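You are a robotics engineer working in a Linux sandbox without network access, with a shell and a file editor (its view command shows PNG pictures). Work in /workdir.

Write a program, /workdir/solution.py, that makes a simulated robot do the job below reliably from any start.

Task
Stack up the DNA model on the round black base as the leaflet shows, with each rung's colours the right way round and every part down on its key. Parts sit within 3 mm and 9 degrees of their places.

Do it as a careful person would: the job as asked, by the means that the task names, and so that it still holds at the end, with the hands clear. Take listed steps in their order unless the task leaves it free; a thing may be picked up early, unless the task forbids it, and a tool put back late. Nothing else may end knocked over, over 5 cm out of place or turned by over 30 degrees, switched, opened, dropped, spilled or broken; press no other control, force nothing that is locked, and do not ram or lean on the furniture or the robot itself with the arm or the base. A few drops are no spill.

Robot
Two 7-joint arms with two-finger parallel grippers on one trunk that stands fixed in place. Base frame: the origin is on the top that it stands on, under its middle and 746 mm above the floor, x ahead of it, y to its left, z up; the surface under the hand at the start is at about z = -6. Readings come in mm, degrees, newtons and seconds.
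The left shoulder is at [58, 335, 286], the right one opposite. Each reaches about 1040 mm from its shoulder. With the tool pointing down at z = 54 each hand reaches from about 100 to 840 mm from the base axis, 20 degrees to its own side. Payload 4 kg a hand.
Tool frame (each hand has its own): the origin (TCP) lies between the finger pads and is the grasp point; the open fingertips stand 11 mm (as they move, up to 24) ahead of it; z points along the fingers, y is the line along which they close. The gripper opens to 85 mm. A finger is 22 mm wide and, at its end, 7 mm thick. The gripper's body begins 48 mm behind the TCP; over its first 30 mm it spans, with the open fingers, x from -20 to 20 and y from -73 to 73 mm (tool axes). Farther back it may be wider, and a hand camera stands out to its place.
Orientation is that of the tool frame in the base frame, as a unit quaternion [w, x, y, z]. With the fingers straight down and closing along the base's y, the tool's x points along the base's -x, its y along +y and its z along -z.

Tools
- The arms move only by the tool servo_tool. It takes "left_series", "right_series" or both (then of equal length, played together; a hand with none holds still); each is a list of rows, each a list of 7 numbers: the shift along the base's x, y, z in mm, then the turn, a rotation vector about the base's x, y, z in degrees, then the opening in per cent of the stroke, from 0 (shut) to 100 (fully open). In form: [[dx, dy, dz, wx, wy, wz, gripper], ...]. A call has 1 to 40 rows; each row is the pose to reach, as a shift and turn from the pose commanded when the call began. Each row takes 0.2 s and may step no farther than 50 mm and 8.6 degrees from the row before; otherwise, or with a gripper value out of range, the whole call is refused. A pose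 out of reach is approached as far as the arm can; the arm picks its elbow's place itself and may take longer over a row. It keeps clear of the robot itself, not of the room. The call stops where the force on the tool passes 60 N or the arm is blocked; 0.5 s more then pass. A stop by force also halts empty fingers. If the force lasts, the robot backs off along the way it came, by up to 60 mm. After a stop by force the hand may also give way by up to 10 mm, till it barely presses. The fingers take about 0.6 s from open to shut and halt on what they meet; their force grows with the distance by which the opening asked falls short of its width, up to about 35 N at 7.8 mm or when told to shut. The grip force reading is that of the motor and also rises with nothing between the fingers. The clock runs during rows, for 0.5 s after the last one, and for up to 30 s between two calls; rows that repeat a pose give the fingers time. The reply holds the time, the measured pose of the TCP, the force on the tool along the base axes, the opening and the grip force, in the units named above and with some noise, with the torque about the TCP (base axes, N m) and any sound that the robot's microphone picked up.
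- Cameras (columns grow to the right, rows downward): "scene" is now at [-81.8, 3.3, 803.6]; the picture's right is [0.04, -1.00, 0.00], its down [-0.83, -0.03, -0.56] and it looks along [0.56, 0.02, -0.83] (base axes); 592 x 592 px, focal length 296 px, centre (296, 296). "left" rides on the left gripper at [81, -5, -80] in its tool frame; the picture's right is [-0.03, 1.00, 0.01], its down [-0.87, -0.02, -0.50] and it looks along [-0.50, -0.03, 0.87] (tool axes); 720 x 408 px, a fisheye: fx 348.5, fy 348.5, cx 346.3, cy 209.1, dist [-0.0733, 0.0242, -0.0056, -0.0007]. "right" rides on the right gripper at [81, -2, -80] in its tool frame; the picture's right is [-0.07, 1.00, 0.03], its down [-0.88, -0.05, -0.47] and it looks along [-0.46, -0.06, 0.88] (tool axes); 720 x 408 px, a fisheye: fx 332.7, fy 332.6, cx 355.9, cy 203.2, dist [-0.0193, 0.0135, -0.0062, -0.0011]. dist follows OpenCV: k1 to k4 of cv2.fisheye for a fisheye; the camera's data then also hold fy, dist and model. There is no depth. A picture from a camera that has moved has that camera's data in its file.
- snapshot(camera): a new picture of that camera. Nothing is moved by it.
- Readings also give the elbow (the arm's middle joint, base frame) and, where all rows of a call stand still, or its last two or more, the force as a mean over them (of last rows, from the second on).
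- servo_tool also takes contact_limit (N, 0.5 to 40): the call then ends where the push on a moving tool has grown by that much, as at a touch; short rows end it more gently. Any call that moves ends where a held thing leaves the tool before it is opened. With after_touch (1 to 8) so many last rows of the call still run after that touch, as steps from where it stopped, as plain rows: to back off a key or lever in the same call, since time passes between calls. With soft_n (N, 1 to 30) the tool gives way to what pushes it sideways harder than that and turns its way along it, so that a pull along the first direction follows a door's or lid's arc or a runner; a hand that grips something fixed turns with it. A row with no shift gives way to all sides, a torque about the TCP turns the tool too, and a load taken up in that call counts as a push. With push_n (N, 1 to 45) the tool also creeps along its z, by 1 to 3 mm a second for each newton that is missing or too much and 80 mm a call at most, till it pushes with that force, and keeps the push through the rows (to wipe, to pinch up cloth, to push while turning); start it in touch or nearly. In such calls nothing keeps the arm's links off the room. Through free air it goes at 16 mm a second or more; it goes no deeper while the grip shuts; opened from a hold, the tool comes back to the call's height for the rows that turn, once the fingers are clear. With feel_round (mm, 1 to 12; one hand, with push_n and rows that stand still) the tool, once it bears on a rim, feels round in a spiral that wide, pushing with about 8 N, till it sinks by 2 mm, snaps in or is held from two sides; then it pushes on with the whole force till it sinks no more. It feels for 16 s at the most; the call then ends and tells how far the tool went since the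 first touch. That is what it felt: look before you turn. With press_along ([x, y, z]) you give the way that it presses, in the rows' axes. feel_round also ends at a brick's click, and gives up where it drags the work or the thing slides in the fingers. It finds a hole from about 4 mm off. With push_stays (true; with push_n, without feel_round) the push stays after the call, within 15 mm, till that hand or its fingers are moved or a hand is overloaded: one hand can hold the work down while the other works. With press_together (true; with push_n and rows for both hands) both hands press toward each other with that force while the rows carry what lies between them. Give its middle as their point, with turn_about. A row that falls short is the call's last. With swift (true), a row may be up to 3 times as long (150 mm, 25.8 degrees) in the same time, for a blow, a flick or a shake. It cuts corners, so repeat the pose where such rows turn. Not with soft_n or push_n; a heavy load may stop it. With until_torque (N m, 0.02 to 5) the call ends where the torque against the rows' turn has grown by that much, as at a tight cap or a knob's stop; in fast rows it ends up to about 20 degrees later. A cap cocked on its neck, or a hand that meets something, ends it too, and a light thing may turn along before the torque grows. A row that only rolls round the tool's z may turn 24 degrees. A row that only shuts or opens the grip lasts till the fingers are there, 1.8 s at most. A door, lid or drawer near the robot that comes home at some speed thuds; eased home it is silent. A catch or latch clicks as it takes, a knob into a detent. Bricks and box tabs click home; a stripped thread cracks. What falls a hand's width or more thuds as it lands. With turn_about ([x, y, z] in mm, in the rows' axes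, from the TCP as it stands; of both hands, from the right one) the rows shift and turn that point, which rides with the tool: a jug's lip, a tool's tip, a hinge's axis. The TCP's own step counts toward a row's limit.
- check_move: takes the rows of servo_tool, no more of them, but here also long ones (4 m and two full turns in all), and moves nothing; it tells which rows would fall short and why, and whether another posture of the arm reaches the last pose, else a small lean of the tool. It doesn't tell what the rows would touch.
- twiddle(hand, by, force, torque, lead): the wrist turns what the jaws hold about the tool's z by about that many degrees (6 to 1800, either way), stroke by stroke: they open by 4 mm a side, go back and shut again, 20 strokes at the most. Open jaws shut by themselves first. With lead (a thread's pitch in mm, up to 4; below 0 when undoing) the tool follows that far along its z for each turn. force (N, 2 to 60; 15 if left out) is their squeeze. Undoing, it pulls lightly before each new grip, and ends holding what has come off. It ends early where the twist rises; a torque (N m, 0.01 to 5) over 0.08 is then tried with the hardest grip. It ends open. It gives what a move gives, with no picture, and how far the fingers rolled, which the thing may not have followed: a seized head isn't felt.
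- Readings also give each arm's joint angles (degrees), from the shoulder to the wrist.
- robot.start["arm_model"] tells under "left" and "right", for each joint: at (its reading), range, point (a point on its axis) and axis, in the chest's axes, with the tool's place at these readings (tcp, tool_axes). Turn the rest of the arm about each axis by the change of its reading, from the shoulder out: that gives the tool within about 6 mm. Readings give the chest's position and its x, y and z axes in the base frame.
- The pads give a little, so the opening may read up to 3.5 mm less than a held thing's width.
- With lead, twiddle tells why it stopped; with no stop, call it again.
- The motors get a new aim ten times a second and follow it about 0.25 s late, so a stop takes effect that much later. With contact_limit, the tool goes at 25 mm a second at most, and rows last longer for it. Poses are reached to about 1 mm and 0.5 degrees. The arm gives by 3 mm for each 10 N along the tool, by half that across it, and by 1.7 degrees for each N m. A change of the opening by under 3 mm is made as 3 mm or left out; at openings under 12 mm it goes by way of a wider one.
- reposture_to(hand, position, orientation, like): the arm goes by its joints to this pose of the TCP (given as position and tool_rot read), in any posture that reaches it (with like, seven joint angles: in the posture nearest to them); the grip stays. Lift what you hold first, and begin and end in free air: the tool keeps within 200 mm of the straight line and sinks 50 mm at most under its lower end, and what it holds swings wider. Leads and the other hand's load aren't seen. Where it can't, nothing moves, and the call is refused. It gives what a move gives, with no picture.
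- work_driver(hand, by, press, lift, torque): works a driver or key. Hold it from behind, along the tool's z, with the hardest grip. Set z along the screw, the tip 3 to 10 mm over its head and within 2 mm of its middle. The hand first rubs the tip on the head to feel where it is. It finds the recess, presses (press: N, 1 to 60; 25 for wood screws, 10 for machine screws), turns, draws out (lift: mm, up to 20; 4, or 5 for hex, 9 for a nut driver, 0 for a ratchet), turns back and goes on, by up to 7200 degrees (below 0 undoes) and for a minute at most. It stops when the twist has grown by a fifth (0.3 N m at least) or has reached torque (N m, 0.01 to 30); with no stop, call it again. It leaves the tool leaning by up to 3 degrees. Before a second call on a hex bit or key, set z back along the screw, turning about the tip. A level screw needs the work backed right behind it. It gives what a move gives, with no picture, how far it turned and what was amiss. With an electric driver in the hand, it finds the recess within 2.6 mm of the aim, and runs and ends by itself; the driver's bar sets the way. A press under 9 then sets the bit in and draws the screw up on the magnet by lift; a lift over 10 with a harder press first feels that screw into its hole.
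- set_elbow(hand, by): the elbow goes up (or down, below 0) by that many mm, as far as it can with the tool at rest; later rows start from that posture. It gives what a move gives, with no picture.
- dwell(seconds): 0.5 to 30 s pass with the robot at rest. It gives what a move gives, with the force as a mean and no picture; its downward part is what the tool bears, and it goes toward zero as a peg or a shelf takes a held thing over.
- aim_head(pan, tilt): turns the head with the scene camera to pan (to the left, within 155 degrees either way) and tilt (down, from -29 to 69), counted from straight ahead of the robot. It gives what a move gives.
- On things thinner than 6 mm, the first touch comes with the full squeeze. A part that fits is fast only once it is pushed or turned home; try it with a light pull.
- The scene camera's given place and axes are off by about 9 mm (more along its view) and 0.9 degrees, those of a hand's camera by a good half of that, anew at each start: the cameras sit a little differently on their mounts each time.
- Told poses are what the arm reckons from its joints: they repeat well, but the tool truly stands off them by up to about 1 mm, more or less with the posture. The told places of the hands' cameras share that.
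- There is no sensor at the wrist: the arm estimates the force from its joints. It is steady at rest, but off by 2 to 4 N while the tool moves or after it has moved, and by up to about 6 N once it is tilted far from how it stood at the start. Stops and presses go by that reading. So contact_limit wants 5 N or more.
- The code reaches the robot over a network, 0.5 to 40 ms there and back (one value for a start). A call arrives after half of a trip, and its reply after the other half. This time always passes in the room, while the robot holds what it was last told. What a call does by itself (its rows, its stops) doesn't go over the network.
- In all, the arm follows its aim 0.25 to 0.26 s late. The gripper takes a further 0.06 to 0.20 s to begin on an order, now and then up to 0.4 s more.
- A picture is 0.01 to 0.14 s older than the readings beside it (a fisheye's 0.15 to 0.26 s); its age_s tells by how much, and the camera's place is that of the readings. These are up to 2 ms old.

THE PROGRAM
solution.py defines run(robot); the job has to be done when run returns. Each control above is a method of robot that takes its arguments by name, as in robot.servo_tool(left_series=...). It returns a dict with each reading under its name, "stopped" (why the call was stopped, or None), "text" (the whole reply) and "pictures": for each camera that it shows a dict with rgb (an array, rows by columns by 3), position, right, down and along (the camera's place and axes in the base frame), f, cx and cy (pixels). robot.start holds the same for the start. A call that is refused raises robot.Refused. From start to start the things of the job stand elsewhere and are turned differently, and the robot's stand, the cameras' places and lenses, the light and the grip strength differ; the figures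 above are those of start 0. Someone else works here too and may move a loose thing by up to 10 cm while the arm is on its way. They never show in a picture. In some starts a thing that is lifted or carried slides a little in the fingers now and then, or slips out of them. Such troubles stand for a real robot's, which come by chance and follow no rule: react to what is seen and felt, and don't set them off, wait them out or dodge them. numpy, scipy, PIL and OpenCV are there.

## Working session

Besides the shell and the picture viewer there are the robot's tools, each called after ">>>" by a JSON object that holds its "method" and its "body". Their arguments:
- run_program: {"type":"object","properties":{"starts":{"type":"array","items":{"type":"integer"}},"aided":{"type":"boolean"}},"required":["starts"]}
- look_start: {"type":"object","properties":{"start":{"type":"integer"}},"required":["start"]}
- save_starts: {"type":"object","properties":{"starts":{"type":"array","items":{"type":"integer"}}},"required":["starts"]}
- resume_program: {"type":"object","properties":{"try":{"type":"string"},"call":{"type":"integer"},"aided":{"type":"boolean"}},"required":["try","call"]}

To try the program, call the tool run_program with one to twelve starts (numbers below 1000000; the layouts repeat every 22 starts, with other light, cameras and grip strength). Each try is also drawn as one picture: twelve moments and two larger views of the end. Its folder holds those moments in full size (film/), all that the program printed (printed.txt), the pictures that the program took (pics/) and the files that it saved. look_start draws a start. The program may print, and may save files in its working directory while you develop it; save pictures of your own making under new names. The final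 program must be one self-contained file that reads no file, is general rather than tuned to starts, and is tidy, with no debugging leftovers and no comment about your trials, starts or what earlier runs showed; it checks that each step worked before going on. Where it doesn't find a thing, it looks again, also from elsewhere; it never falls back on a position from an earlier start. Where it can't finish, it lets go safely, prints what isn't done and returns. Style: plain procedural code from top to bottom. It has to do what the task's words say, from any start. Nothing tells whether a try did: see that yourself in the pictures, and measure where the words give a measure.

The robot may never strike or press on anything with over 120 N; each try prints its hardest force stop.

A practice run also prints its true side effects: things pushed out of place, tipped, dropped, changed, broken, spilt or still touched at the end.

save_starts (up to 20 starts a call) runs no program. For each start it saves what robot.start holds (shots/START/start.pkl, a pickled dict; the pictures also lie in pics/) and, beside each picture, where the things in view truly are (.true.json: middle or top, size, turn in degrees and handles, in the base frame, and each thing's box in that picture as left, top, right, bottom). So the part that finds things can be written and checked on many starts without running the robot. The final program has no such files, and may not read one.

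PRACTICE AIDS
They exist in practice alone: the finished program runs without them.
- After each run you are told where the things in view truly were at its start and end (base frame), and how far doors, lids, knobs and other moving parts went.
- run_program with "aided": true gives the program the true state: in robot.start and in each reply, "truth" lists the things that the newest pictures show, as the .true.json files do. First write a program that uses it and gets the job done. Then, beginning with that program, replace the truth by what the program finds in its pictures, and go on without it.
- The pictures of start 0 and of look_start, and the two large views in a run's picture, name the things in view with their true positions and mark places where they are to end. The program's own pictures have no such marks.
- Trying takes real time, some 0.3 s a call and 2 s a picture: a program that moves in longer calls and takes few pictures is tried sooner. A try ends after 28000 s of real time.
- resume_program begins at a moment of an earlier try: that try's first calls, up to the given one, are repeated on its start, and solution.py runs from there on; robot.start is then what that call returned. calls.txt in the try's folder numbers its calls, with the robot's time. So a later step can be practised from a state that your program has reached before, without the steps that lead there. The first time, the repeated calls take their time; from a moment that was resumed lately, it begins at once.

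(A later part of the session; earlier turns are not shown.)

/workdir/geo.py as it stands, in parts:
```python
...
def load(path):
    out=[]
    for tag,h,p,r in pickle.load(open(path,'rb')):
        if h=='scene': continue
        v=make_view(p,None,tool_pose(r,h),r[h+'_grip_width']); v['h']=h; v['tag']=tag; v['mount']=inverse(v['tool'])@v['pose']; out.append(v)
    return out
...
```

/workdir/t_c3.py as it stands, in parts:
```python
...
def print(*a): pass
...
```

>>> {"method": "run_program", "body": {"starts": [4,7,13,12,10,20], "aided": true}}

```text
start 4: the program ran to its end; ended at 603 s after 378 calls; force stops 0; side effects: double helix spacer on the floor; double helix rung was dropped, not set down; picture: runs/015_start4/film.png
truly, at the start (base frame, mm): green and red rung middle [306.0, 265.0, 15.0], turned -10.0 degrees; helix spacer middle [183.0, -118.0, 13.0], turned 100.0 degrees; yellow and blue rung middle [311.0, -236.0, 15.0], turned -167.0 degrees; helix spacer middle [194.0, -163.0, 13.0], turned 107.0 degrees; yellow and blue rung middle [304.0, -92.0, 15.0], turned 11.0 degrees; helix spacer middle [191.0, -214.0, 13.0], turned -126.0 degrees; green and red rung middle [313.0, 162.0, 15.0], turned -6.0 degrees; helix spacer middle [190.0, -313.0, 13.0], turned -13.0 degrees; green and red rung middle [301.0, -340.0, 13.0], turned -72.0 degrees; helix spacer middle [200.0, 331.0, 13.0], turned -32.0 degrees; yellow and blue rung middle [294.0, -180.0, 15.0], turned 177.0 degrees; helix spacer middle [222.0, 264.0, 13.0], turned -155.0 degrees; green and red rung middle [303.0, 366.0, 15.0], turned -17.0 degrees; helix spacer middle [222.0, 224.0, 13.0], turned -88.0 degrees; yellow and blue rung middle [307.0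, 208.0, 15.0], turned -5.0 degrees; helix leaflet middle [566.0, 110.0, 130.0], turned -97.0 degrees
truly, at the end (base frame, mm): green and red rung middle [249.0, 29.0, 37.0], turned -93.0 degrees; helix spacer middle [183.0, -118.0, 13.0], turned 100.0 degrees; yellow and blue rung middle [134.0, 105.0, 13.0], turned -107.0 degrees; helix spacer middle [173.0, 26.0, 5.0], turned -140.0 degrees; yellow and blue rung middle [158.0, 44.0, 12.0], turned -104.0 degrees; helix spacer middle [249.0, 110.0, 11.0], turned 28.0 degrees; green and red rung middle [289.0, -41.0, 12.0], turned 10.0 degrees; green and red rung middle [286.0, -70.0, 20.0], turned 45.0 degrees; helix spacer middle [152.0, 282.0, 5.0], turned -10.0 degrees; yellow and blue rung middle [294.0, -180.0, 15.0], turned 177.0 degrees; helix spacer middle [164.0, 115.0, 5.0], turned -56.0 degrees; green and red rung middle [110.0, 140.0, 7.0], turned -108.0 degrees; helix spacer middle [69.0, -19.0, 9.0], turned 157.0 degrees; yellow and blue rung middle [242.0, 98.0, 23.0], turned 167.0 degrees
@378 Not done: drop test. The model has 1 of its 15 parts.

start 7: the program ran to its end; ended at 544 s after 335 calls; force stops 0; side effects: double helix rung was dropped, not set down; picture: runs/015_start7/film.png
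truly, at the start (base frame, mm): green and red rung middle [310.0, 262.0, 18.0], turned -175.0 degrees; helix spacer middle [195.0, -64.0, 16.0], turned -119.0 degrees; yellow and blue rung middle [337.0, -253.0, 18.0], turned -179.0 degrees; helix spacer middle [233.0, -126.0, 16.0], turned 79.0 degrees; yellow and blue rung middle [301.0, 313.0, 18.0], turned 180.0 degrees; helix spacer middle [223.0, -163.0, 16.0], turned 108.0 degrees; green and red rung middle [321.0, -194.0, 18.0], turned -156.0 degrees; helix spacer middle [197.0, -257.0, 16.0], turned 92.0 degrees; green and red rung middle [343.0, -57.0, 18.0], turned -28.0 degrees; helix spacer middle [192.0, 326.0, 16.0], turned -105.0 degrees; yellow and blue rung middle [328.0, -120.0, 18.0], turned -2.0 degrees; helix spacer middle [211.0, 453.0, 7.0], turned -94.0 degrees; green and red rung middle [308.0, 401.0, 18.0], turned -20.0 degrees; helix spacer middle [217.0, 273.0, 16.0], turned 130.0 degrees; yellow and blue rung middle [269.0, 201.0, 18.0], turned -31.0 degrees; helix leaflet middle [559.0, 111.0, 132.0], turned -76.0 degrees
truly, at the end (base frame, mm): green and red rung middle [282.0, 258.0, 22.0], turned 8.0 degrees; helix spacer middle [242.0, 63.0, 47.0], turned 100.0 degrees; yellow and blue rung middle [276.0, -8.0, 10.0], turned 174.0 degrees; helix spacer middle [457.0, 58.0, 7.0], turned 179.0 degrees; yellow and blue rung middle [246.0, 31.0, 33.0], turned -173.0 degrees; helix spacer middle [252.0, -226.0, 16.0], turned 107.0 degrees; green and red rung middle [163.0, 19.0, 10.0], turned -23.0 degrees; helix spacer middle [306.0, 6.0, 12.0], turned 166.0 degrees; green and red rung middle [241.0, 66.0, 40.0], turned -118.0 degrees; helix spacer middle [192.0, 326.0, 16.0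], turned -105.0 degrees; yellow and blue rung middle [344.0, 60.0, 10.0], turned -115.0 degrees; helix spacer middle [211.0, 453.0, 7.0], turned -94.0 degrees; green and red rung middle [308.0, 401.0, 18.0], turned -20.0 degrees; helix spacer middle [315.0, 124.0, 7.0], turned -144.0 degrees; yellow and blue rung middle [269.0, 203.0, 18.0], turned -30.0 degrees
@335 Not done: drop test. The model has 3 of its 15 parts.

start 13: the program ran to its end; ended at 609 s after 381 calls; force stops 0; side effects: none; picture: runs/015_start13/film.png
truly, at the start (base frame, mm): green and red rung middle [283.0, -243.0, 14.0], turned -8.0 degrees; helix spacer middle [181.0, -97.0, 12.0], turned 36.0 degrees; yellow and blue rung middle [309.0, -96.0, 14.0], turned -7.0 degrees; helix spacer middle [210.0, -160.0, 12.0], turned -160.0 degrees; yellow and blue rung middle [302.0, 294.0, 14.0], turned -12.0 degrees; helix spacer middle [192.0, -221.0, 12.0], turned -51.0 degrees; green and red rung middle [287.0, 166.0, 14.0], turned 164.0 degrees; helix spacer middle [162.0, -301.0, 12.0], turned -16.0 degrees; green and red rung middle [365.0, -331.0, 11.0], turned -9.0 degrees; helix spacer middle [219.0, 356.0, 12.0], turned 91.0 degrees; yellow and blue rung middle [295.0, 228.0, 14.0], turned -9.0 degrees; helix spacer middle [285.0, 365.0, 12.0], turned 84.0 degrees; green and red rung middle [291.0, -193.0, 14.0], turned -10.0 degrees; helix spacer middle [421.0, 186.0, 4.0], turned -26.0 degrees; yellow and blue rung middle [361.0, 373.0, 14.0], turned -127.0 degrees; helix leaflet middle [595.0, 35.0, 129.0], turned -79.0 degrees
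truly, at the end (base frame, mm): green and red rung middle [228.0, -42.0, 7.0], turned -13.0 degrees; helix spacer middle [288.0, 18.0, 23.0], turned 49.0 degrees; yellow and blue rung middle [332.0, 4.0, 7.0], turned -129.0 degrees; helix spacer middle [288.0, -75.0, 21.0], turned -151.0 degrees; yellow and blue rung middle [302.0, 294.0, 14.0], turned -12.0 degrees; helix spacer middle [101.0, -27.0, 9.0], turned -129.0 degrees; green and red rung middle [233.0, 52.0, 25.0], turned -119.0 degrees; helix spacer middle [162.0, -301.0, 12.0], turned -16.0 degrees; green and red rung middle [424.0, -167.0, 7.0], turned 10.0 degrees; helix spacer middle [219.0, 356.0, 12.0], turned 91.0 degrees; yellow and blue rung middle [175.0, 66.0, 7.0], turned -131.0 degrees; helix spacer middle [135.0, 85.0, 4.0], turned -121.0 degrees; green and red rung middle [317.0, -121.0, 11.0], turned -115.0 degrees; helix spacer middle [497.0, -35.0, 4.0], turned -11.0 degrees; yellow and blue rung middle [286.0, -69.0, 10.0], turned -151.0 degrees
@381 Not done: drop test. The model has 0 of its 15 parts.

start 12: the program ran to its end; ended at 479 s after 279 calls; force stops 0; side effects: double helix rung was dropped, not set down; picture: runs/015_start12/film.png
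truly, at the start (base frame, mm): green and red rung middle [251.0, -228.0, 17.0], turned -173.0 degrees; helix spacer middle [365.0, 157.0, 15.0], turned 70.0 degrees; yellow and blue rung middle [256.0, 168.0, 17.0], turned -19.0 degrees; helix spacer middle [412.0, -303.0, 7.0], turned -75.0 degrees; yellow and blue rung middle [249.0, -175.0, 17.0], turned 14.0 degrees; helix spacer middle [340.0, 296.0, 15.0], turned -119.0 degrees; green and red rung middle [243.0, -107.0, 17.0], turned 166.0 degrees; helix spacer middle [205.0, -357.0, 7.0], turned -110.0 degrees; green and red rung middle [279.0, -368.0, 13.0], turned 79.0 degrees; helix spacer middle [337.0, -311.0, 15.0], turned 67.0 degrees; yellow and blue rung middle [259.0, 227.0, 17.0], turned 166.0 degrees; helix spacer middle [428.0, 226.0, 7.0], turned -49.0 degrees; green and red rung middle [256.0, 276.0, 17.0], turned -17.0 degrees; helix spacer middle [334.0, -205.0, 15.0], turned 131.0 degrees; yellow and blue rung middle [358.0, 374.0, 16.0], turned -138.0 degrees; helix leaflet middle [626.0, -36.0, 132.0], turned -80.0 degrees
truly, at the end (base frame, mm): green and red rung middle [195.0, -19.0, 9.0], turned -69.0 degrees; helix spacer middle [375.0, 104.0, 11.0], turned -80.0 degrees; yellow and blue rung middle [303.0, -73.0, 9.0], turned -10.0 degrees; helix spacer middle [412.0, -303.0, 7.0], turned -75.0 degrees; yellow and blue rung middle [225.0, -22.0, 14.0], turned 79.0 degrees; helix spacer middle [504.0, -592.0, 11.0], turned 138.0 degrees; green and red rung middle [297.0, -39.0, 28.0], turned -170.0 degrees; helix spacer middle [205.0, -357.0, 7.0], turned -110.0 degrees; green and red rung middle [279.0, -368.0, 13.0], turned 79.0 degrees; helix spacer middle [398.0, -46.0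, 7.0], turned 125.0 degrees; yellow and blue rung middle [259.0, 227.0, 17.0], turned 166.0 degrees; helix spacer middle [428.0, 226.0, 7.0], turned -49.0 degrees; green and red rung middle [342.0, 163.0, 13.0], turned -47.0 degrees; helix spacer middle [300.0, -48.0, 28.0], turned -162.0 degrees; yellow and blue rung middle [358.0, 374.0, 16.0], turned -138.0 degrees
@279 Not done: drop test. The model has 0 of its 15 parts.

start 10: the program ran to its end; ended at 450 s after 276 calls; force stops 0; side effects: double helix spacer was dropped, not set down; picture: runs/015_start10/film.png
truly, at the start (base frame, mm): green and red rung middle [295.0, 229.0, 10.0], turned -177.0 degrees; helix spacer middle [148.0, -89.0, 0.0], turned 47.0 degrees; yellow and blue rung middle [305.0, -238.0, 10.0], turned -176.0 degrees; helix spacer middle [207.0, -155.0, 8.0], turned -167.0 degrees; yellow and blue rung middle [296.0, 301.0, 10.0], turned -1.0 degrees; helix spacer middle [208.0, -236.0, 8.0], turned -125.0 degrees; green and red rung middle [271.0, 360.0, 10.0], turned 2.0 degrees; helix spacer middle [217.0, -300.0, 8.0], turned 170.0 degrees; green and red rung middle [371.0, -329.0, 9.0], turned 143.0 degrees; helix spacer middle [179.0, 330.0, 8.0], turned 21.0 degrees; yellow and blue rung middle [304.0, -187.0, 10.0], turned 7.0 degrees; helix spacer middle [182.0, 279.0, 8.0], turned -15.0 degrees; green and red rung middle [300.0, -115.0, 10.0], turned 1.0 degrees; helix spacer middle [163.0, 239.0, 8.0], turned 28.0 degrees; yellow and blue rung middle [302.0, 173.0, 10.0], turned -2.0 degrees; helix base middle [274.0, 29.0, 10.0], turned -43.0 degrees
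truly, at the end (base frame, mm): green and red rung middle [254.0, 72.0, 20.0], turned -10.0 degrees; helix spacer middle [172.0, 80.0, 5.0], turned -7.0 degrees; yellow and blue rung middle [303.0, -62.0, 3.0], turned -145.0 degrees; helix spacer middle [274.0, 29.0, 39.0], turned 174.0 degrees; yellow and blue rung middle [296.0, 301.0, 10.0], turned -1.0 degrees; helix spacer middle [212.0, 237.0, 8.0], turned 88.0 degrees; green and red rung middle [254.0, 98.0, 12.0], turned 52.0 degrees; helix spacer middle [233.0, -85.0, 0.0], turned 38.0 degrees; green and red rung middle [371.0, -329.0, 9.0], turned 143.0 degrees; helix spacer middle [179.0, 330.0, 8.0], turned 21.0 degrees; yellow and blue rung middle [304.0, -187.0, 10.0], turned 7.0 degrees; helix spacer middle [182.0, 279.0, 8.0], turned -15.0 degrees; green and red rung middle [274.0, 29.0, 31.0], turned -42.0 degrees; helix spacer middle [153.0, 248.0, 8.0], turned 26.0 degrees; yellow and blue rung middle [274.0, 29.0, 51.0], turned -6.0 degrees
@276 Not done: drop test. The model has 3 of its 15 parts.

start 20: the program ran to its end; ended at 535 s after 330 calls; force stops 0; side effects: double helix spacer was dropped, not set down; picture: runs/015_start20/film.png
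truly, at the start (base frame, mm): green and red rung middle [329.0, 328.0, 13.0], turned 9.0 degrees; helix spacer middle [216.0, -4.0, 11.0], turned 23.0 degrees; yellow and blue rung middle [340.0, 402.0, 13.0], turned 175.0 degrees; helix spacer middle [194.0, -78.0, 11.0], turned 146.0 degrees; yellow and blue rung middle [300.0, 199.0, 13.0], turned -164.0 degrees; helix spacer middle [207.0, -206.0, 11.0], turned -163.0 degrees; green and red rung middle [305.0, 268.0, 13.0], turned 177.0 degrees; helix spacer middle [161.0, -174.0, 11.0], turned 28.0 degrees; green and red rung middle [310.0, -276.0, 11.0], turned 116.0 degrees; helix spacer middle [253.0, 401.0, 11.0], turned 89.0 degrees; yellow and blue rung middle [292.0, -98.0, 13.0], turned 0.0 degrees; helix spacer middle [207.0, 339.0, 11.0], turned -6.0 degrees; green and red rung middle [300.0, -20.0, 13.0], turned 172.0 degrees; helix spacer middle [229.0, 295.0, 11.0], turned -72.0 degrees; yellow and blue rung middle [244.0, -160.0, 13.0], turned -3.0 degrees; helix leaflet middle [544.0, 34.0, 128.0], turned -90.0 degrees
truly, at the end (base frame, mm): green and red rung middle [195.0, 23.0, 10.0], turned -18.0 degrees; helix spacer middle [206.0, -14.0, 11.0], turned 34.0 degrees; yellow and blue rung middle [214.0, 64.0, 44.0], turned 119.0 degrees; helix spacer middle [239.0, 90.0, 41.0], turned -74.0 degrees; yellow and blue rung middle [238.0, 90.0, 53.0], turned -74.0 degrees; helix spacer middle [17.0, 66.0, 3.0], turned 168.0 degrees; green and red rung middle [283.0, 142.0, 21.0], turned -32.0 degrees; helix spacer middle [239.0, 90.0, 60.0], turned -38.0 degrees; green and red rung middle [310.0, -276.0, 11.0], turned 116.0 degrees; helix spacer middle [253.0, 401.0, 11.0], turned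 89.0 degrees; yellow and blue rung middle [256.0, 165.0, 9.0], turned 172.0 degrees; helix spacer middle [246.0, 192.0, 11.0], turned 4.0 degrees; green and red rung middle [238.0, 90.0, 34.0], turned -110.0 degrees; helix spacer middle [271.0, 95.0, 20.0], turned 0.0 degrees; yellow and blue rung middle [244.0, -160.0, 13.0], turned -3.0 degrees
@330 Not done: drop test. The model has 4 of its 15 parts.
```

```bash
cd /workdir; for s in 13 4 12 7; do grep "DROP\|!\|leant" runs/015_start$s/out.txt | cut -c1-120 | tr '\n' '|'; python3 - $s <<'E'
import pickle,sys,numpy as np
L=pickle.load(open('/workdir/runs/015_start%s/log.pkl'%sys.argv[1],'rb')); last=None; print()
for e in L[19:]:
    m=e[4]['middle']; b=[t for t in e[6] if t['name']=='helix base']
    if not b: continue
    n=sum(1 for t in e[6] if ('rung' in t['name'] or 'spacer' in t['name']) and np.hypot(*(np.array(t['centre'][:2])-b[0]['centre'][:2]))<4)
    if n!=last: print((e[0],n),end=' ')
    last=n
print(); print([(t['name'][-6:],t['tilt']) for t in [e for e in L if e[2]=='scene'][-1][6] if t['tilt']>12])
E
done
```

```text
@256 DROP spacer [230.  50. 155.]|@267 DROP green [276.  12. 153.]|@278 DROP spacer [230.  50. 155.]|@289 DROP blue [230.  51. 153.]|@297    ! right [  5.5   1.2  10.2   0.5  -2.7 -22.3] None [72.6, 84.1, -44.7, 1.2, 36.1, 99.3, 113.0]|@299    ! right [ 20.2 -17.9  15.1   0.4  -1.2  -8. ] None [70.9, 83.7, -47.0, 1.7, 38.4, 102.1, 128.3]|@316 DROP green [ 308. -106.  156.]|
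(57, 0) (94, 1) (123, 2) (148, 3) (172, 4) (196, 5) (220, 6) (244, 7) (321, 0) 
[('spacer', 149), ('spacer', 151), ('spacer', 90), ('d rung', 151), ('spacer', 149), ('e rung', 151)]
@257 DROP spacer [225.  48. 150.]|@268 DROP green [272.  10. 150.]|@279 DROP spacer [218.  31. 152.]|@290 DROP blue [225.  48. 150.]|@302 DROP spacer [231. 121. 152.]|@313 DROP green [285. -73. 151.]|
(58, 0) (95, 1) (121, 2) (145, 3) (171, 4) (195, 5) (219, 6) (245, 7) (318, 1) 
[('e rung', 60), ('spacer', 149), ('e rung', 74), ('spacer', 77), ('d rung', 74), ('d rung', 17), ('spacer', 149), ('spacer', 149), ('spacer', 90), ('e rung', 50)]
@157 DROP spacer [323.  13. 112.]|@169 DROP green [269. -14. 111.]|@180 DROP spacer [295. -30. 111.]|@191 DROP blue [269. -14. 112.]|@202 DROP spacer [317.  92. 112.]|@214 DROP green [306. 137. 112.]|
(58, 0) (95, 1) (119, 2) (145, 3) (195, 0) 
[('spacer', 90), ('e rung', 76), ('spacer', 90), ('d rung', 90), ('d rung', 168), ('spacer', 90)]
@208 DROP green [240.  44. 129.]|@219 DROP spacer [249.  45. 130.]|@230 DROP blue [241.  44. 131.]|@242 DROP spacer [261. 157. 131.]|@253 DROP green [287. 223. 130.]|
(56, 0) (95, 1) (119, 2) (143, 3) (167, 4) (191, 5) (258, 0) 
[('d rung', 74), ('spacer', 24), ('spacer', 149), ('e rung', 26), ('spacer', 90), ('d rung', 24), ('spacer', 149)]
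```

View /workdir/runs/015_start13/film.png

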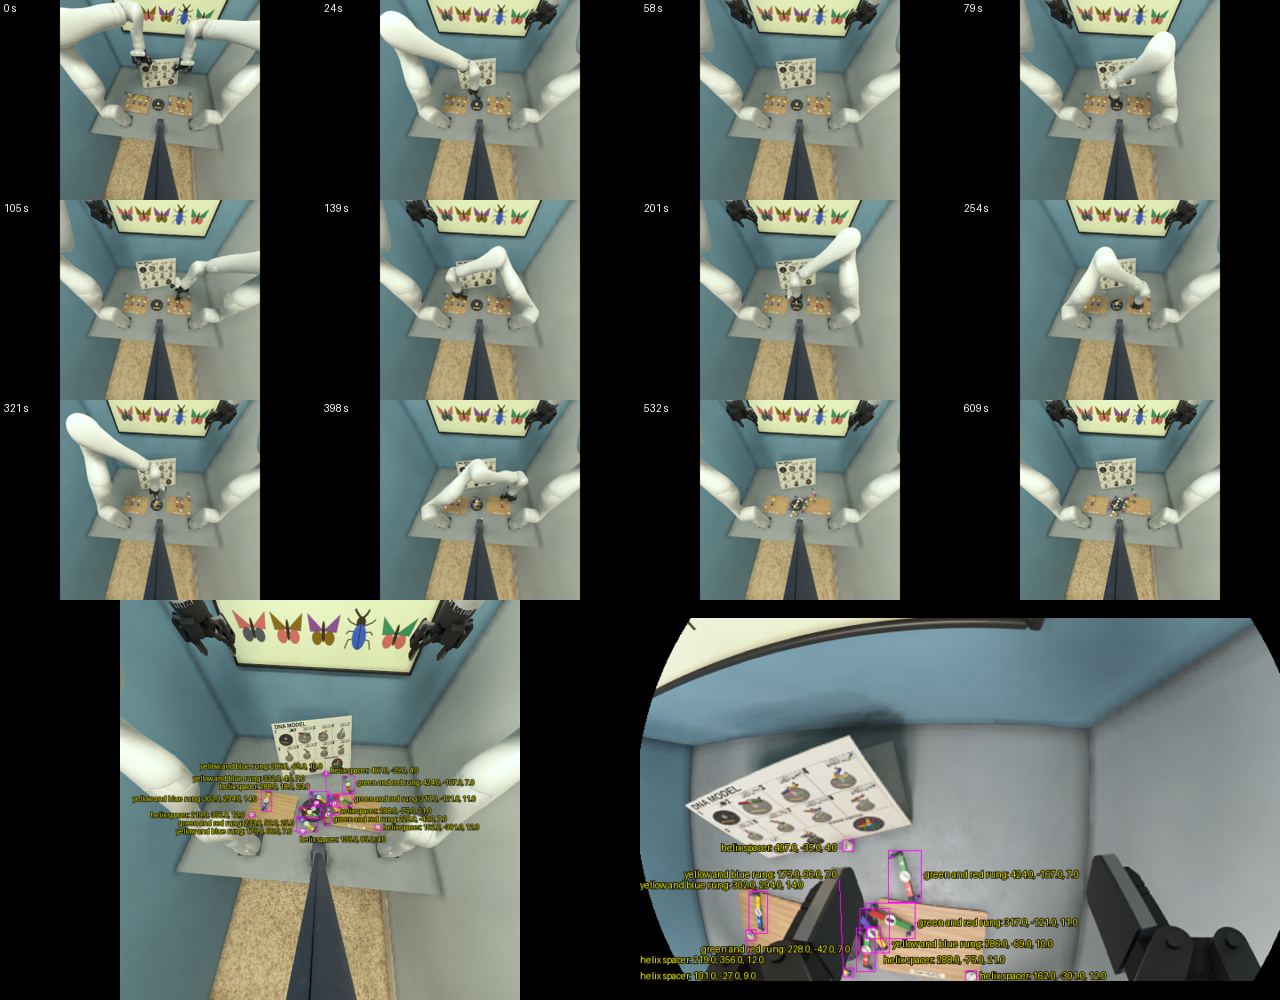

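```bash
cd /workdir && cat build.sh && wc -l src/*
```

```text
#!/bin/bash
# build.sh [dev file ...] | build.sh final
cd /workdir
if [ "$1" = final ]; then cat src/[a-z]_*.py | grep -v '#DBG$' > solution.py; else cat src/[a-z]_*.py "$@" dev/log.py > solution.py; fi
python3 -c "import ast;ast.parse(open('solution.py').read())" && wc -l solution.py
   70 src/a_head.py
  200 src/b_geom.py
  341 src/c_vision.py
  296 src/d_motion.py
  245 src/e_survey.py
  194 src/f_plan.py
  382 src/g_task.py
 1728 total
```

```bash
cd /workdir && cat src/a_head.py src/b_geom.py
```

```text
"""Stacks the DNA model on its base in the order that the leaflet shows.

The head camera finds the base and the leaflet. Each hand then calibrates its camera on the base,
one hand reads the leaflet, and both survey the parts. Every part is measured close up, taken by
its hub, measured again in the fingers and lowered onto the key by touch; its seat is checked by
depth and by sight before the next one is fetched. Units are mm, degrees and newtons.
"""
from contextlib import suppress
from itertools import product

import cv2
import numpy as np
from scipy.optimize import least_squares
from scipy.spatial.transform import Rotation

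HANDS = ("left", "right")
UP = np.array([0.0, 0.0, 1.0])

# The kit at nominal size; its true scale is measured on the base.
BASE_RADIUS, BASE_RIM, BASE_TOP, POST_TOP = 65.0, 15.2, 18.6, 29.8
LABEL = ((-35.1, -47.1), (35.1, -47.1), (35.1, -32.9), (-35.1, -32.9))
HUB_RADIUS, HUB_HEIGHT, HUB_BEVEL = 12.5, 10.0, 0.2
KEY_LENGTH, KEY_WIDTH, KEY_HEIGHT = 18.0, 7.0, 6.2
RUNG_REACH, RUNG_HEIGHT = 58.5, 21.0
TWIST = 36.0
BOARD_HEIGHT = 8.0

# Hue, its spread and the least saturation of each colour.
COLOURS = {"red": (355, 16, 0.4), "green": (125, 38, 0.28), "blue": (217, 20, 0.42),
           "yellow": (50, 13, 0.42), "purple": (268, 24, 0.25), "wood": (32, 15, 0.2)}
PARTNER = {"red": "green", "green": "red", "yellow": "blue", "blue": "yellow"}
# A rung is named after the colour of the arm along its x axis.
RUNGS = ("green", "blue")

# The leaflet's print, measured from the middle of its foot: the pictured bases (middle, half
# axes, darkness), and in each step the new rung's two arms, the one that leads the helix first.
SHEET_WIDTH, SHEET_HEIGHT, SHEET_SLOPE, SHEET_DEPTH = 420.0, 298.0, 60.0, 195.0
SHEET_DISCS = ((-151.5, 215.5, 36.6, 30.0, 1.0), (-51.3, 213.6, 34.9, 28.7, 0.5), (49.4, 208.2, 28.2, 22.8, 0.5),
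               (150.4, 204.8, 23.9, 19.1, 0.5), (-151.5, 115.9, 22.0, 17.9, 0.5), (-50.9, 115.6, 21.8, 17.8, 0.5),
               (49.9, 116.2, 22.6, 18.3, 0.5), (150.9, 113.5, 19.3, 15.6, 0.5), (-153.8, 25.5, 17.1, 14.4, 0.5),
               (-26.0, 29.8, 23.4, 18.6, 1.0), (125.7, 44.8, 34.4, 34.1, 0.8))
SHEET_ARMS = (((-36.3, 231.1), (-66.8, 240.1)), ((62.3, 233.7), (36.6, 228.9)), ((158.6, 236.4), (143.6, 223.1)),
              ((-151.0, 151.2), (-152.5, 132.7)), ((-57.9, 153.4), (-44.7, 139.4)), ((39.4, 154.7), (59.7, 148.7)),
              ((141.7, 145.4), (159.5, 148.9)), ((-159.1, 54.6), (-148.1, 64.3)))

# The arms, and a hand as balls in its tool frame (x, y, z, radius), the fingertips first.
SHOULDER = {"left": np.array([58.0, 335.0, 286.0]), "right": np.array([58.0, -335.0, 286.0])}
OTHER = {"left": "right", "right": "left"}
WRIST_TO_TCP, NEAREST_WRIST, FARTHEST_WRIST, WRIST_TO_OTHER_ARM = 310.0, 251.0, 712.0, 150.0
HAND_BALLS = np.array([(0, 24, 10, 14), (0, -24, 10, 14), (0, 32, -18, 20), (0, -32, -18, 20),
                       (0, 42, -42, 23), (0, -42, -42, 23), (0, 44, -68, 25), (0, -44, -68, 25),
                       (0, 0, -100, 46), (0, 0, -160, 48), (0, 0, -230, 48), (0, 0, -310, 55),
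                       (90, 0, -95, 32), (58, 25, -160, 30), (58, -25, -160, 30), (-58, 0, -135, 32)], float)
# A finger as boxes (least and greatest corner), measured from the inner edge of its tip.
FINGER_BOXES = (((-11, 0, -12), (11, 8, 0)), ((-11.5, 0, -37), (11.5, 14, -8)), ((-19, 0, -72), (19, 42, -37)))
STROKE, FINGER_ROOM = 85.0, 4.5
# The robot's mast and the arms' feet (x, y, radius), and how far aside of the work a hand and an elbow may go.
PILLARS = np.array([(35.0, 0.0, 55.0), (60.0, 330.0, 52.0), (60.0, -330.0, 52.0)])
HAND_ROOM, ELBOW_ROOM = 520.0, 460.0
# The part of the table that is searched: least and greatest x and y.
TABLE_AREA = ((70.0, -560.0), (640.0, 660.0))
# How far each coordinate may be off in the fit of a part that lies flat, or that slides in the fingers.
LYING_FLAT, SLIDING_DOWN = (3, 3, 0.02, 0.02, 0.02, 10), (0.12, 0.12, 5, 0.02, 0.02, 10)
# Where to try for the key (toward the camera, to its side) with how much twist, and the twist's course.
SEARCH = ((0, 0, 4), (-1.2, 0, 5), (1.2, 0, 5), (0, 1.2, 7), (0, -1.2, 7))
WIGGLE = (0, 0.35, 0.7, 1, 0.6, 0.2, -0.2, -0.6, -1, -0.6, -0.2, 0.3, 0)
# How often a level is attempted before the job is given up.
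MOST_ATTEMPTS = 10
# How far a seated part may be eased toward its true place.
PLAY = (1.1, 1.1, 0, 0, 0, 2.5)


# ---------------------------------------------------------------- frames and cameras

def turn(axis, degrees):
    """Rotation matrix about the x, y or z axis."""
    c, s = np.cos(np.radians(degrees)), np.sin(np.radians(degrees))
    if axis == "x":
        return np.array([[1, 0, 0], [0, c, -s], [0, s, c]])
    if axis == "y":
        return np.array([[c, 0, s], [0, 1, 0], [-s, 0, c]])
    return np.array([[c, -s, 0], [s, c, 0], [0, 0, 1]])


def frame(position=(0, 0, 0), rotation=None):
    pose = np.eye(4)
    pose[:3, 3] = position
    if rotation is not None:
        pose[:3, :3] = rotation
    return pose


def inverse(pose):
    return frame(-pose[:3, :3].T @ pose[:3, 3], pose[:3, :3].T)


def apply(pose, points):
    return np.asarray(points, float) @ pose[:3, :3].T + pose[:3, 3]


def shifted(pose, by):
    return frame(pose[:3, 3] + by, pose[:3, :3])


def nudged(pose, change):
    """The pose shifted (mm) and turned (degrees) about its own origin, in the outer axes."""
    spin = cv2.Rodrigues(np.radians(np.asarray(change[3:6], float)))[0]
    return frame(pose[:3, 3] + change[:3], spin @ pose[:3, :3])


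def difference(pose, origin):
    """The change that nudges origin to pose."""
    spin = Rotation.from_matrix(pose[:3, :3] @ origin[:3, :3].T).as_rotvec(degrees=True)
    return np.r_[pose[:3, 3] - origin[:3, 3], spin]


def wrap(degrees, period=360.0):
    return (degrees + period / 2) % period - period / 2


def heading(vector):
    return float(np.degrees(np.arctan2(vector[1], vector[0])))


def yaw_of(pose):
    return heading(pose[:3, 0])


def tilt_of(pose):
    return float(np.degrees(np.arccos(np.clip(pose[2, 2], -1, 1))))


def upright(position, yaw):
    return frame(position, turn("z", yaw))


def levelled(pose, within):
    """The pose set upright, unless it is tilted by more than within."""
    return upright(pose[:3, 3], yaw_of(pose)) if tilt_of(pose) < within else pose


def apart(first, second):
    """The level distance between two poses."""
    return float(np.linalg.norm(first[:2, 3] - second[:2, 3]))


def tool_axes(yaw, lean=0.0):
    """Fingers down, the camera toward yaw, the wrist leaning that way by lean."""
    return turn("z", yaw) @ turn("y", lean) @ np.diag([1.0, -1.0, -1.0])


def camera_frame(picture):
    axes = np.column_stack([picture["right"], picture["down"], picture["along"]])
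    return frame(picture["position"], Rotation.from_matrix(axes).as_matrix())


def balanced(rgb):
    """The picture as floats, with the colour cast taken out of its greys."""
    image = rgb.astype(np.float32) / 255
    some = image[::4, ::4].reshape(-1, 3)
    some = some[(some.min(1) > 0.15) & (some.max(1) < 0.97)]
    tint = np.log(some) - np.log(some).mean(1, keepdims=True)
    cast = np.zeros(3)
    for radius in (0.22, 0.18, 0.14, 0.1, 0.08):
        near = np.linalg.norm(tint - cast, axis=1) < radius
        if near.sum() > 200:
            cast = np.median(tint[near], axis=0)
    return image * np.exp(-cast).astype(np.float32)


def make_view(picture, pose=None, tool=None, opening=None):
    """A picture with its lens, its camera's pose and, for a hand, where the fingers are."""
    return {"image": cv2.GaussianBlur(balanced(picture["rgb"]), (0, 0), 0.7),
            "pose": camera_frame(picture) if pose is None else pose,
            "focal": np.array([picture["f"], picture.get("fy", picture["f"])]),
            "centre": np.array([picture["cx"], picture["cy"]]) - 0.5,
            "dist": picture.get("dist"), "tool": tool, "opening": opening, "screens": np.zeros((0, 4))}


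def screened(view, balls):
    """The view, knowing that these balls (rows of x, y, z, radius) hide what lies behind them."""
    return dict(view, screens=np.vstack([view["screens"], balls]))


def project(view, points):
    """Pixels of points of the base frame; what lies behind the camera lands far outside."""
    local = (np.asarray(points, float) - view["pose"][:3, 3]) @ view["pose"][:3, :3]
    off = np.maximum(np.hypot(local[..., 0], local[..., 1]), 1e-9)
    angle = np.arctan2(off, local[..., 2])
    if view["dist"] is None:
        radius = np.tan(np.minimum(angle, 1.5))
    else:
        k, square = view["dist"], angle ** 2
        radius = angle * (1 + square * (k[0] + square * (k[1] + square * (k[2] + square * k[3]))))
        radius = np.where(angle < 1.2, radius, 10 * angle)
    return view["centre"] + view["focal"] * local[..., :2] * (radius / off)[..., None]


def sample(image, pixels):
    """The image at an array of pixels with two leading axes."""
    pixels = pixels.astype(np.float32)
    return cv2.remap(image, pixels[..., 0], pixels[..., 1], cv2.INTER_LINEAR,
                     borderMode=cv2.BORDER_REPLICATE)


def crosses_box(eye, points, low, high):
    """Which of the lines from the eye to the points pass through the box."""
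    span = points - eye
    span = np.where(np.abs(span) < 1e-9, 1e-9, span)
    first, second = (np.asarray(low) - eye) / span, (np.asarray(high) - eye) / span
    enter, leave = np.minimum(first, second).max(-1), np.maximum(first, second).min(-1)
    return (enter < leave) & (enter < 1) & (leave > 0)


def in_sight(view, points):
    """Which points fall inside the picture and are neither screened nor behind the camera's own hand."""
    points = np.asarray(points, float)
    pixels = project(view, points)
    size = np.array(view["image"].shape[1::-1])
    seen = ((pixels > 3) & (pixels < size - 4)).all(-1)
    if view["tool"] is None:
        return seen
    seen &= np.linalg.norm((pixels - view["centre"]) / view["focal"], axis=-1) < 0.98
    rays, middles = points - view["pose"][:3, 3], view["screens"][:, :3] - view["pose"][:3, 3]
    lengths = np.linalg.norm(rays, axis=-1, keepdims=True)
    along = rays @ middles.T / lengths
    seen &= ~((along < lengths) & ((middles ** 2).sum(1) - along ** 2 < view["screens"][:, 3] ** 2)).any(-1)
    to_tool = inverse(view["tool"])
    eye, local = apply(to_tool, view["pose"][:3, 3]), apply(to_tool, points)
    half, tip = view["opening"] / 2, fingertip(view["opening"])
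    for side in np.array([[1, 1, 1], [1, -1, 1]]):
        seen &= ~crosses_box(eye * side, local * side, (-12, half - 0.7, -20), (12, half + 14, tip + 1))
        seen &= ~crosses_box(eye * side, local * side, (-19, half - 0.7, -60), (19, half + 36, tip - 37))
    return seen & ~crosses_box(eye, local, (-22, -75, -90), (22, 75, -46))


def fingertip(opening):
    """How far the fingertips stand ahead of the TCP at this opening."""
    return float(np.interp(opening, (0, 25, 41, 60, 85), (24.2, 23.8, 22.4, 19.0, 11.0)))


def hue_sat_val(image):
    return cv2.split(cv2.cvtColor(np.ascontiguousarray(image, np.float32), cv2.COLOR_RGB2HSV))


def colour_masks(image):
    hue, sat, val = hue_sat_val(image)
    return {name: (np.abs(wrap(hue - middle)) < spread) & (sat > least) & (val > 0.12)
            for name, (middle, spread, least) in COLOURS.items()}


def plan_view(view, low, high, height, pitch):
    """The picture laid on a level plane: the image, the point of each pixel, and which are seen."""
    x, y = np.meshgrid(np.arange(low[0], high[0], pitch), np.arange(low[1], high[1], pitch), indexing="ij")
    points = np.dstack([x, y, np.full(x.shape, float(height))])
    return sample(view["image"], project(view, points)), points, in_sight(view, points)


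def blobs(mask, points, least, most):
    """The points of each connected patch whose area (mm2) lies between least and most."""
    cell = np.linalg.norm(points[1, 0] - points[0, 0]) ** 2
    count, labels, stats, _ = cv2.connectedComponentsWithStats(mask.astype(np.uint8))
    return [points[labels == k] for k in range(1, count) if least < stats[k, 4] * cell < most]


def long_axis(points):
    """Direction of a level patch, with its length and width as a rectangle."""
    spread, axes = np.linalg.eigh(np.cov(points[:, :2].T))
    width, length = np.sqrt(12 * np.maximum(spread, 0))
    return np.r_[axes[:, 1], 0], length, width
```

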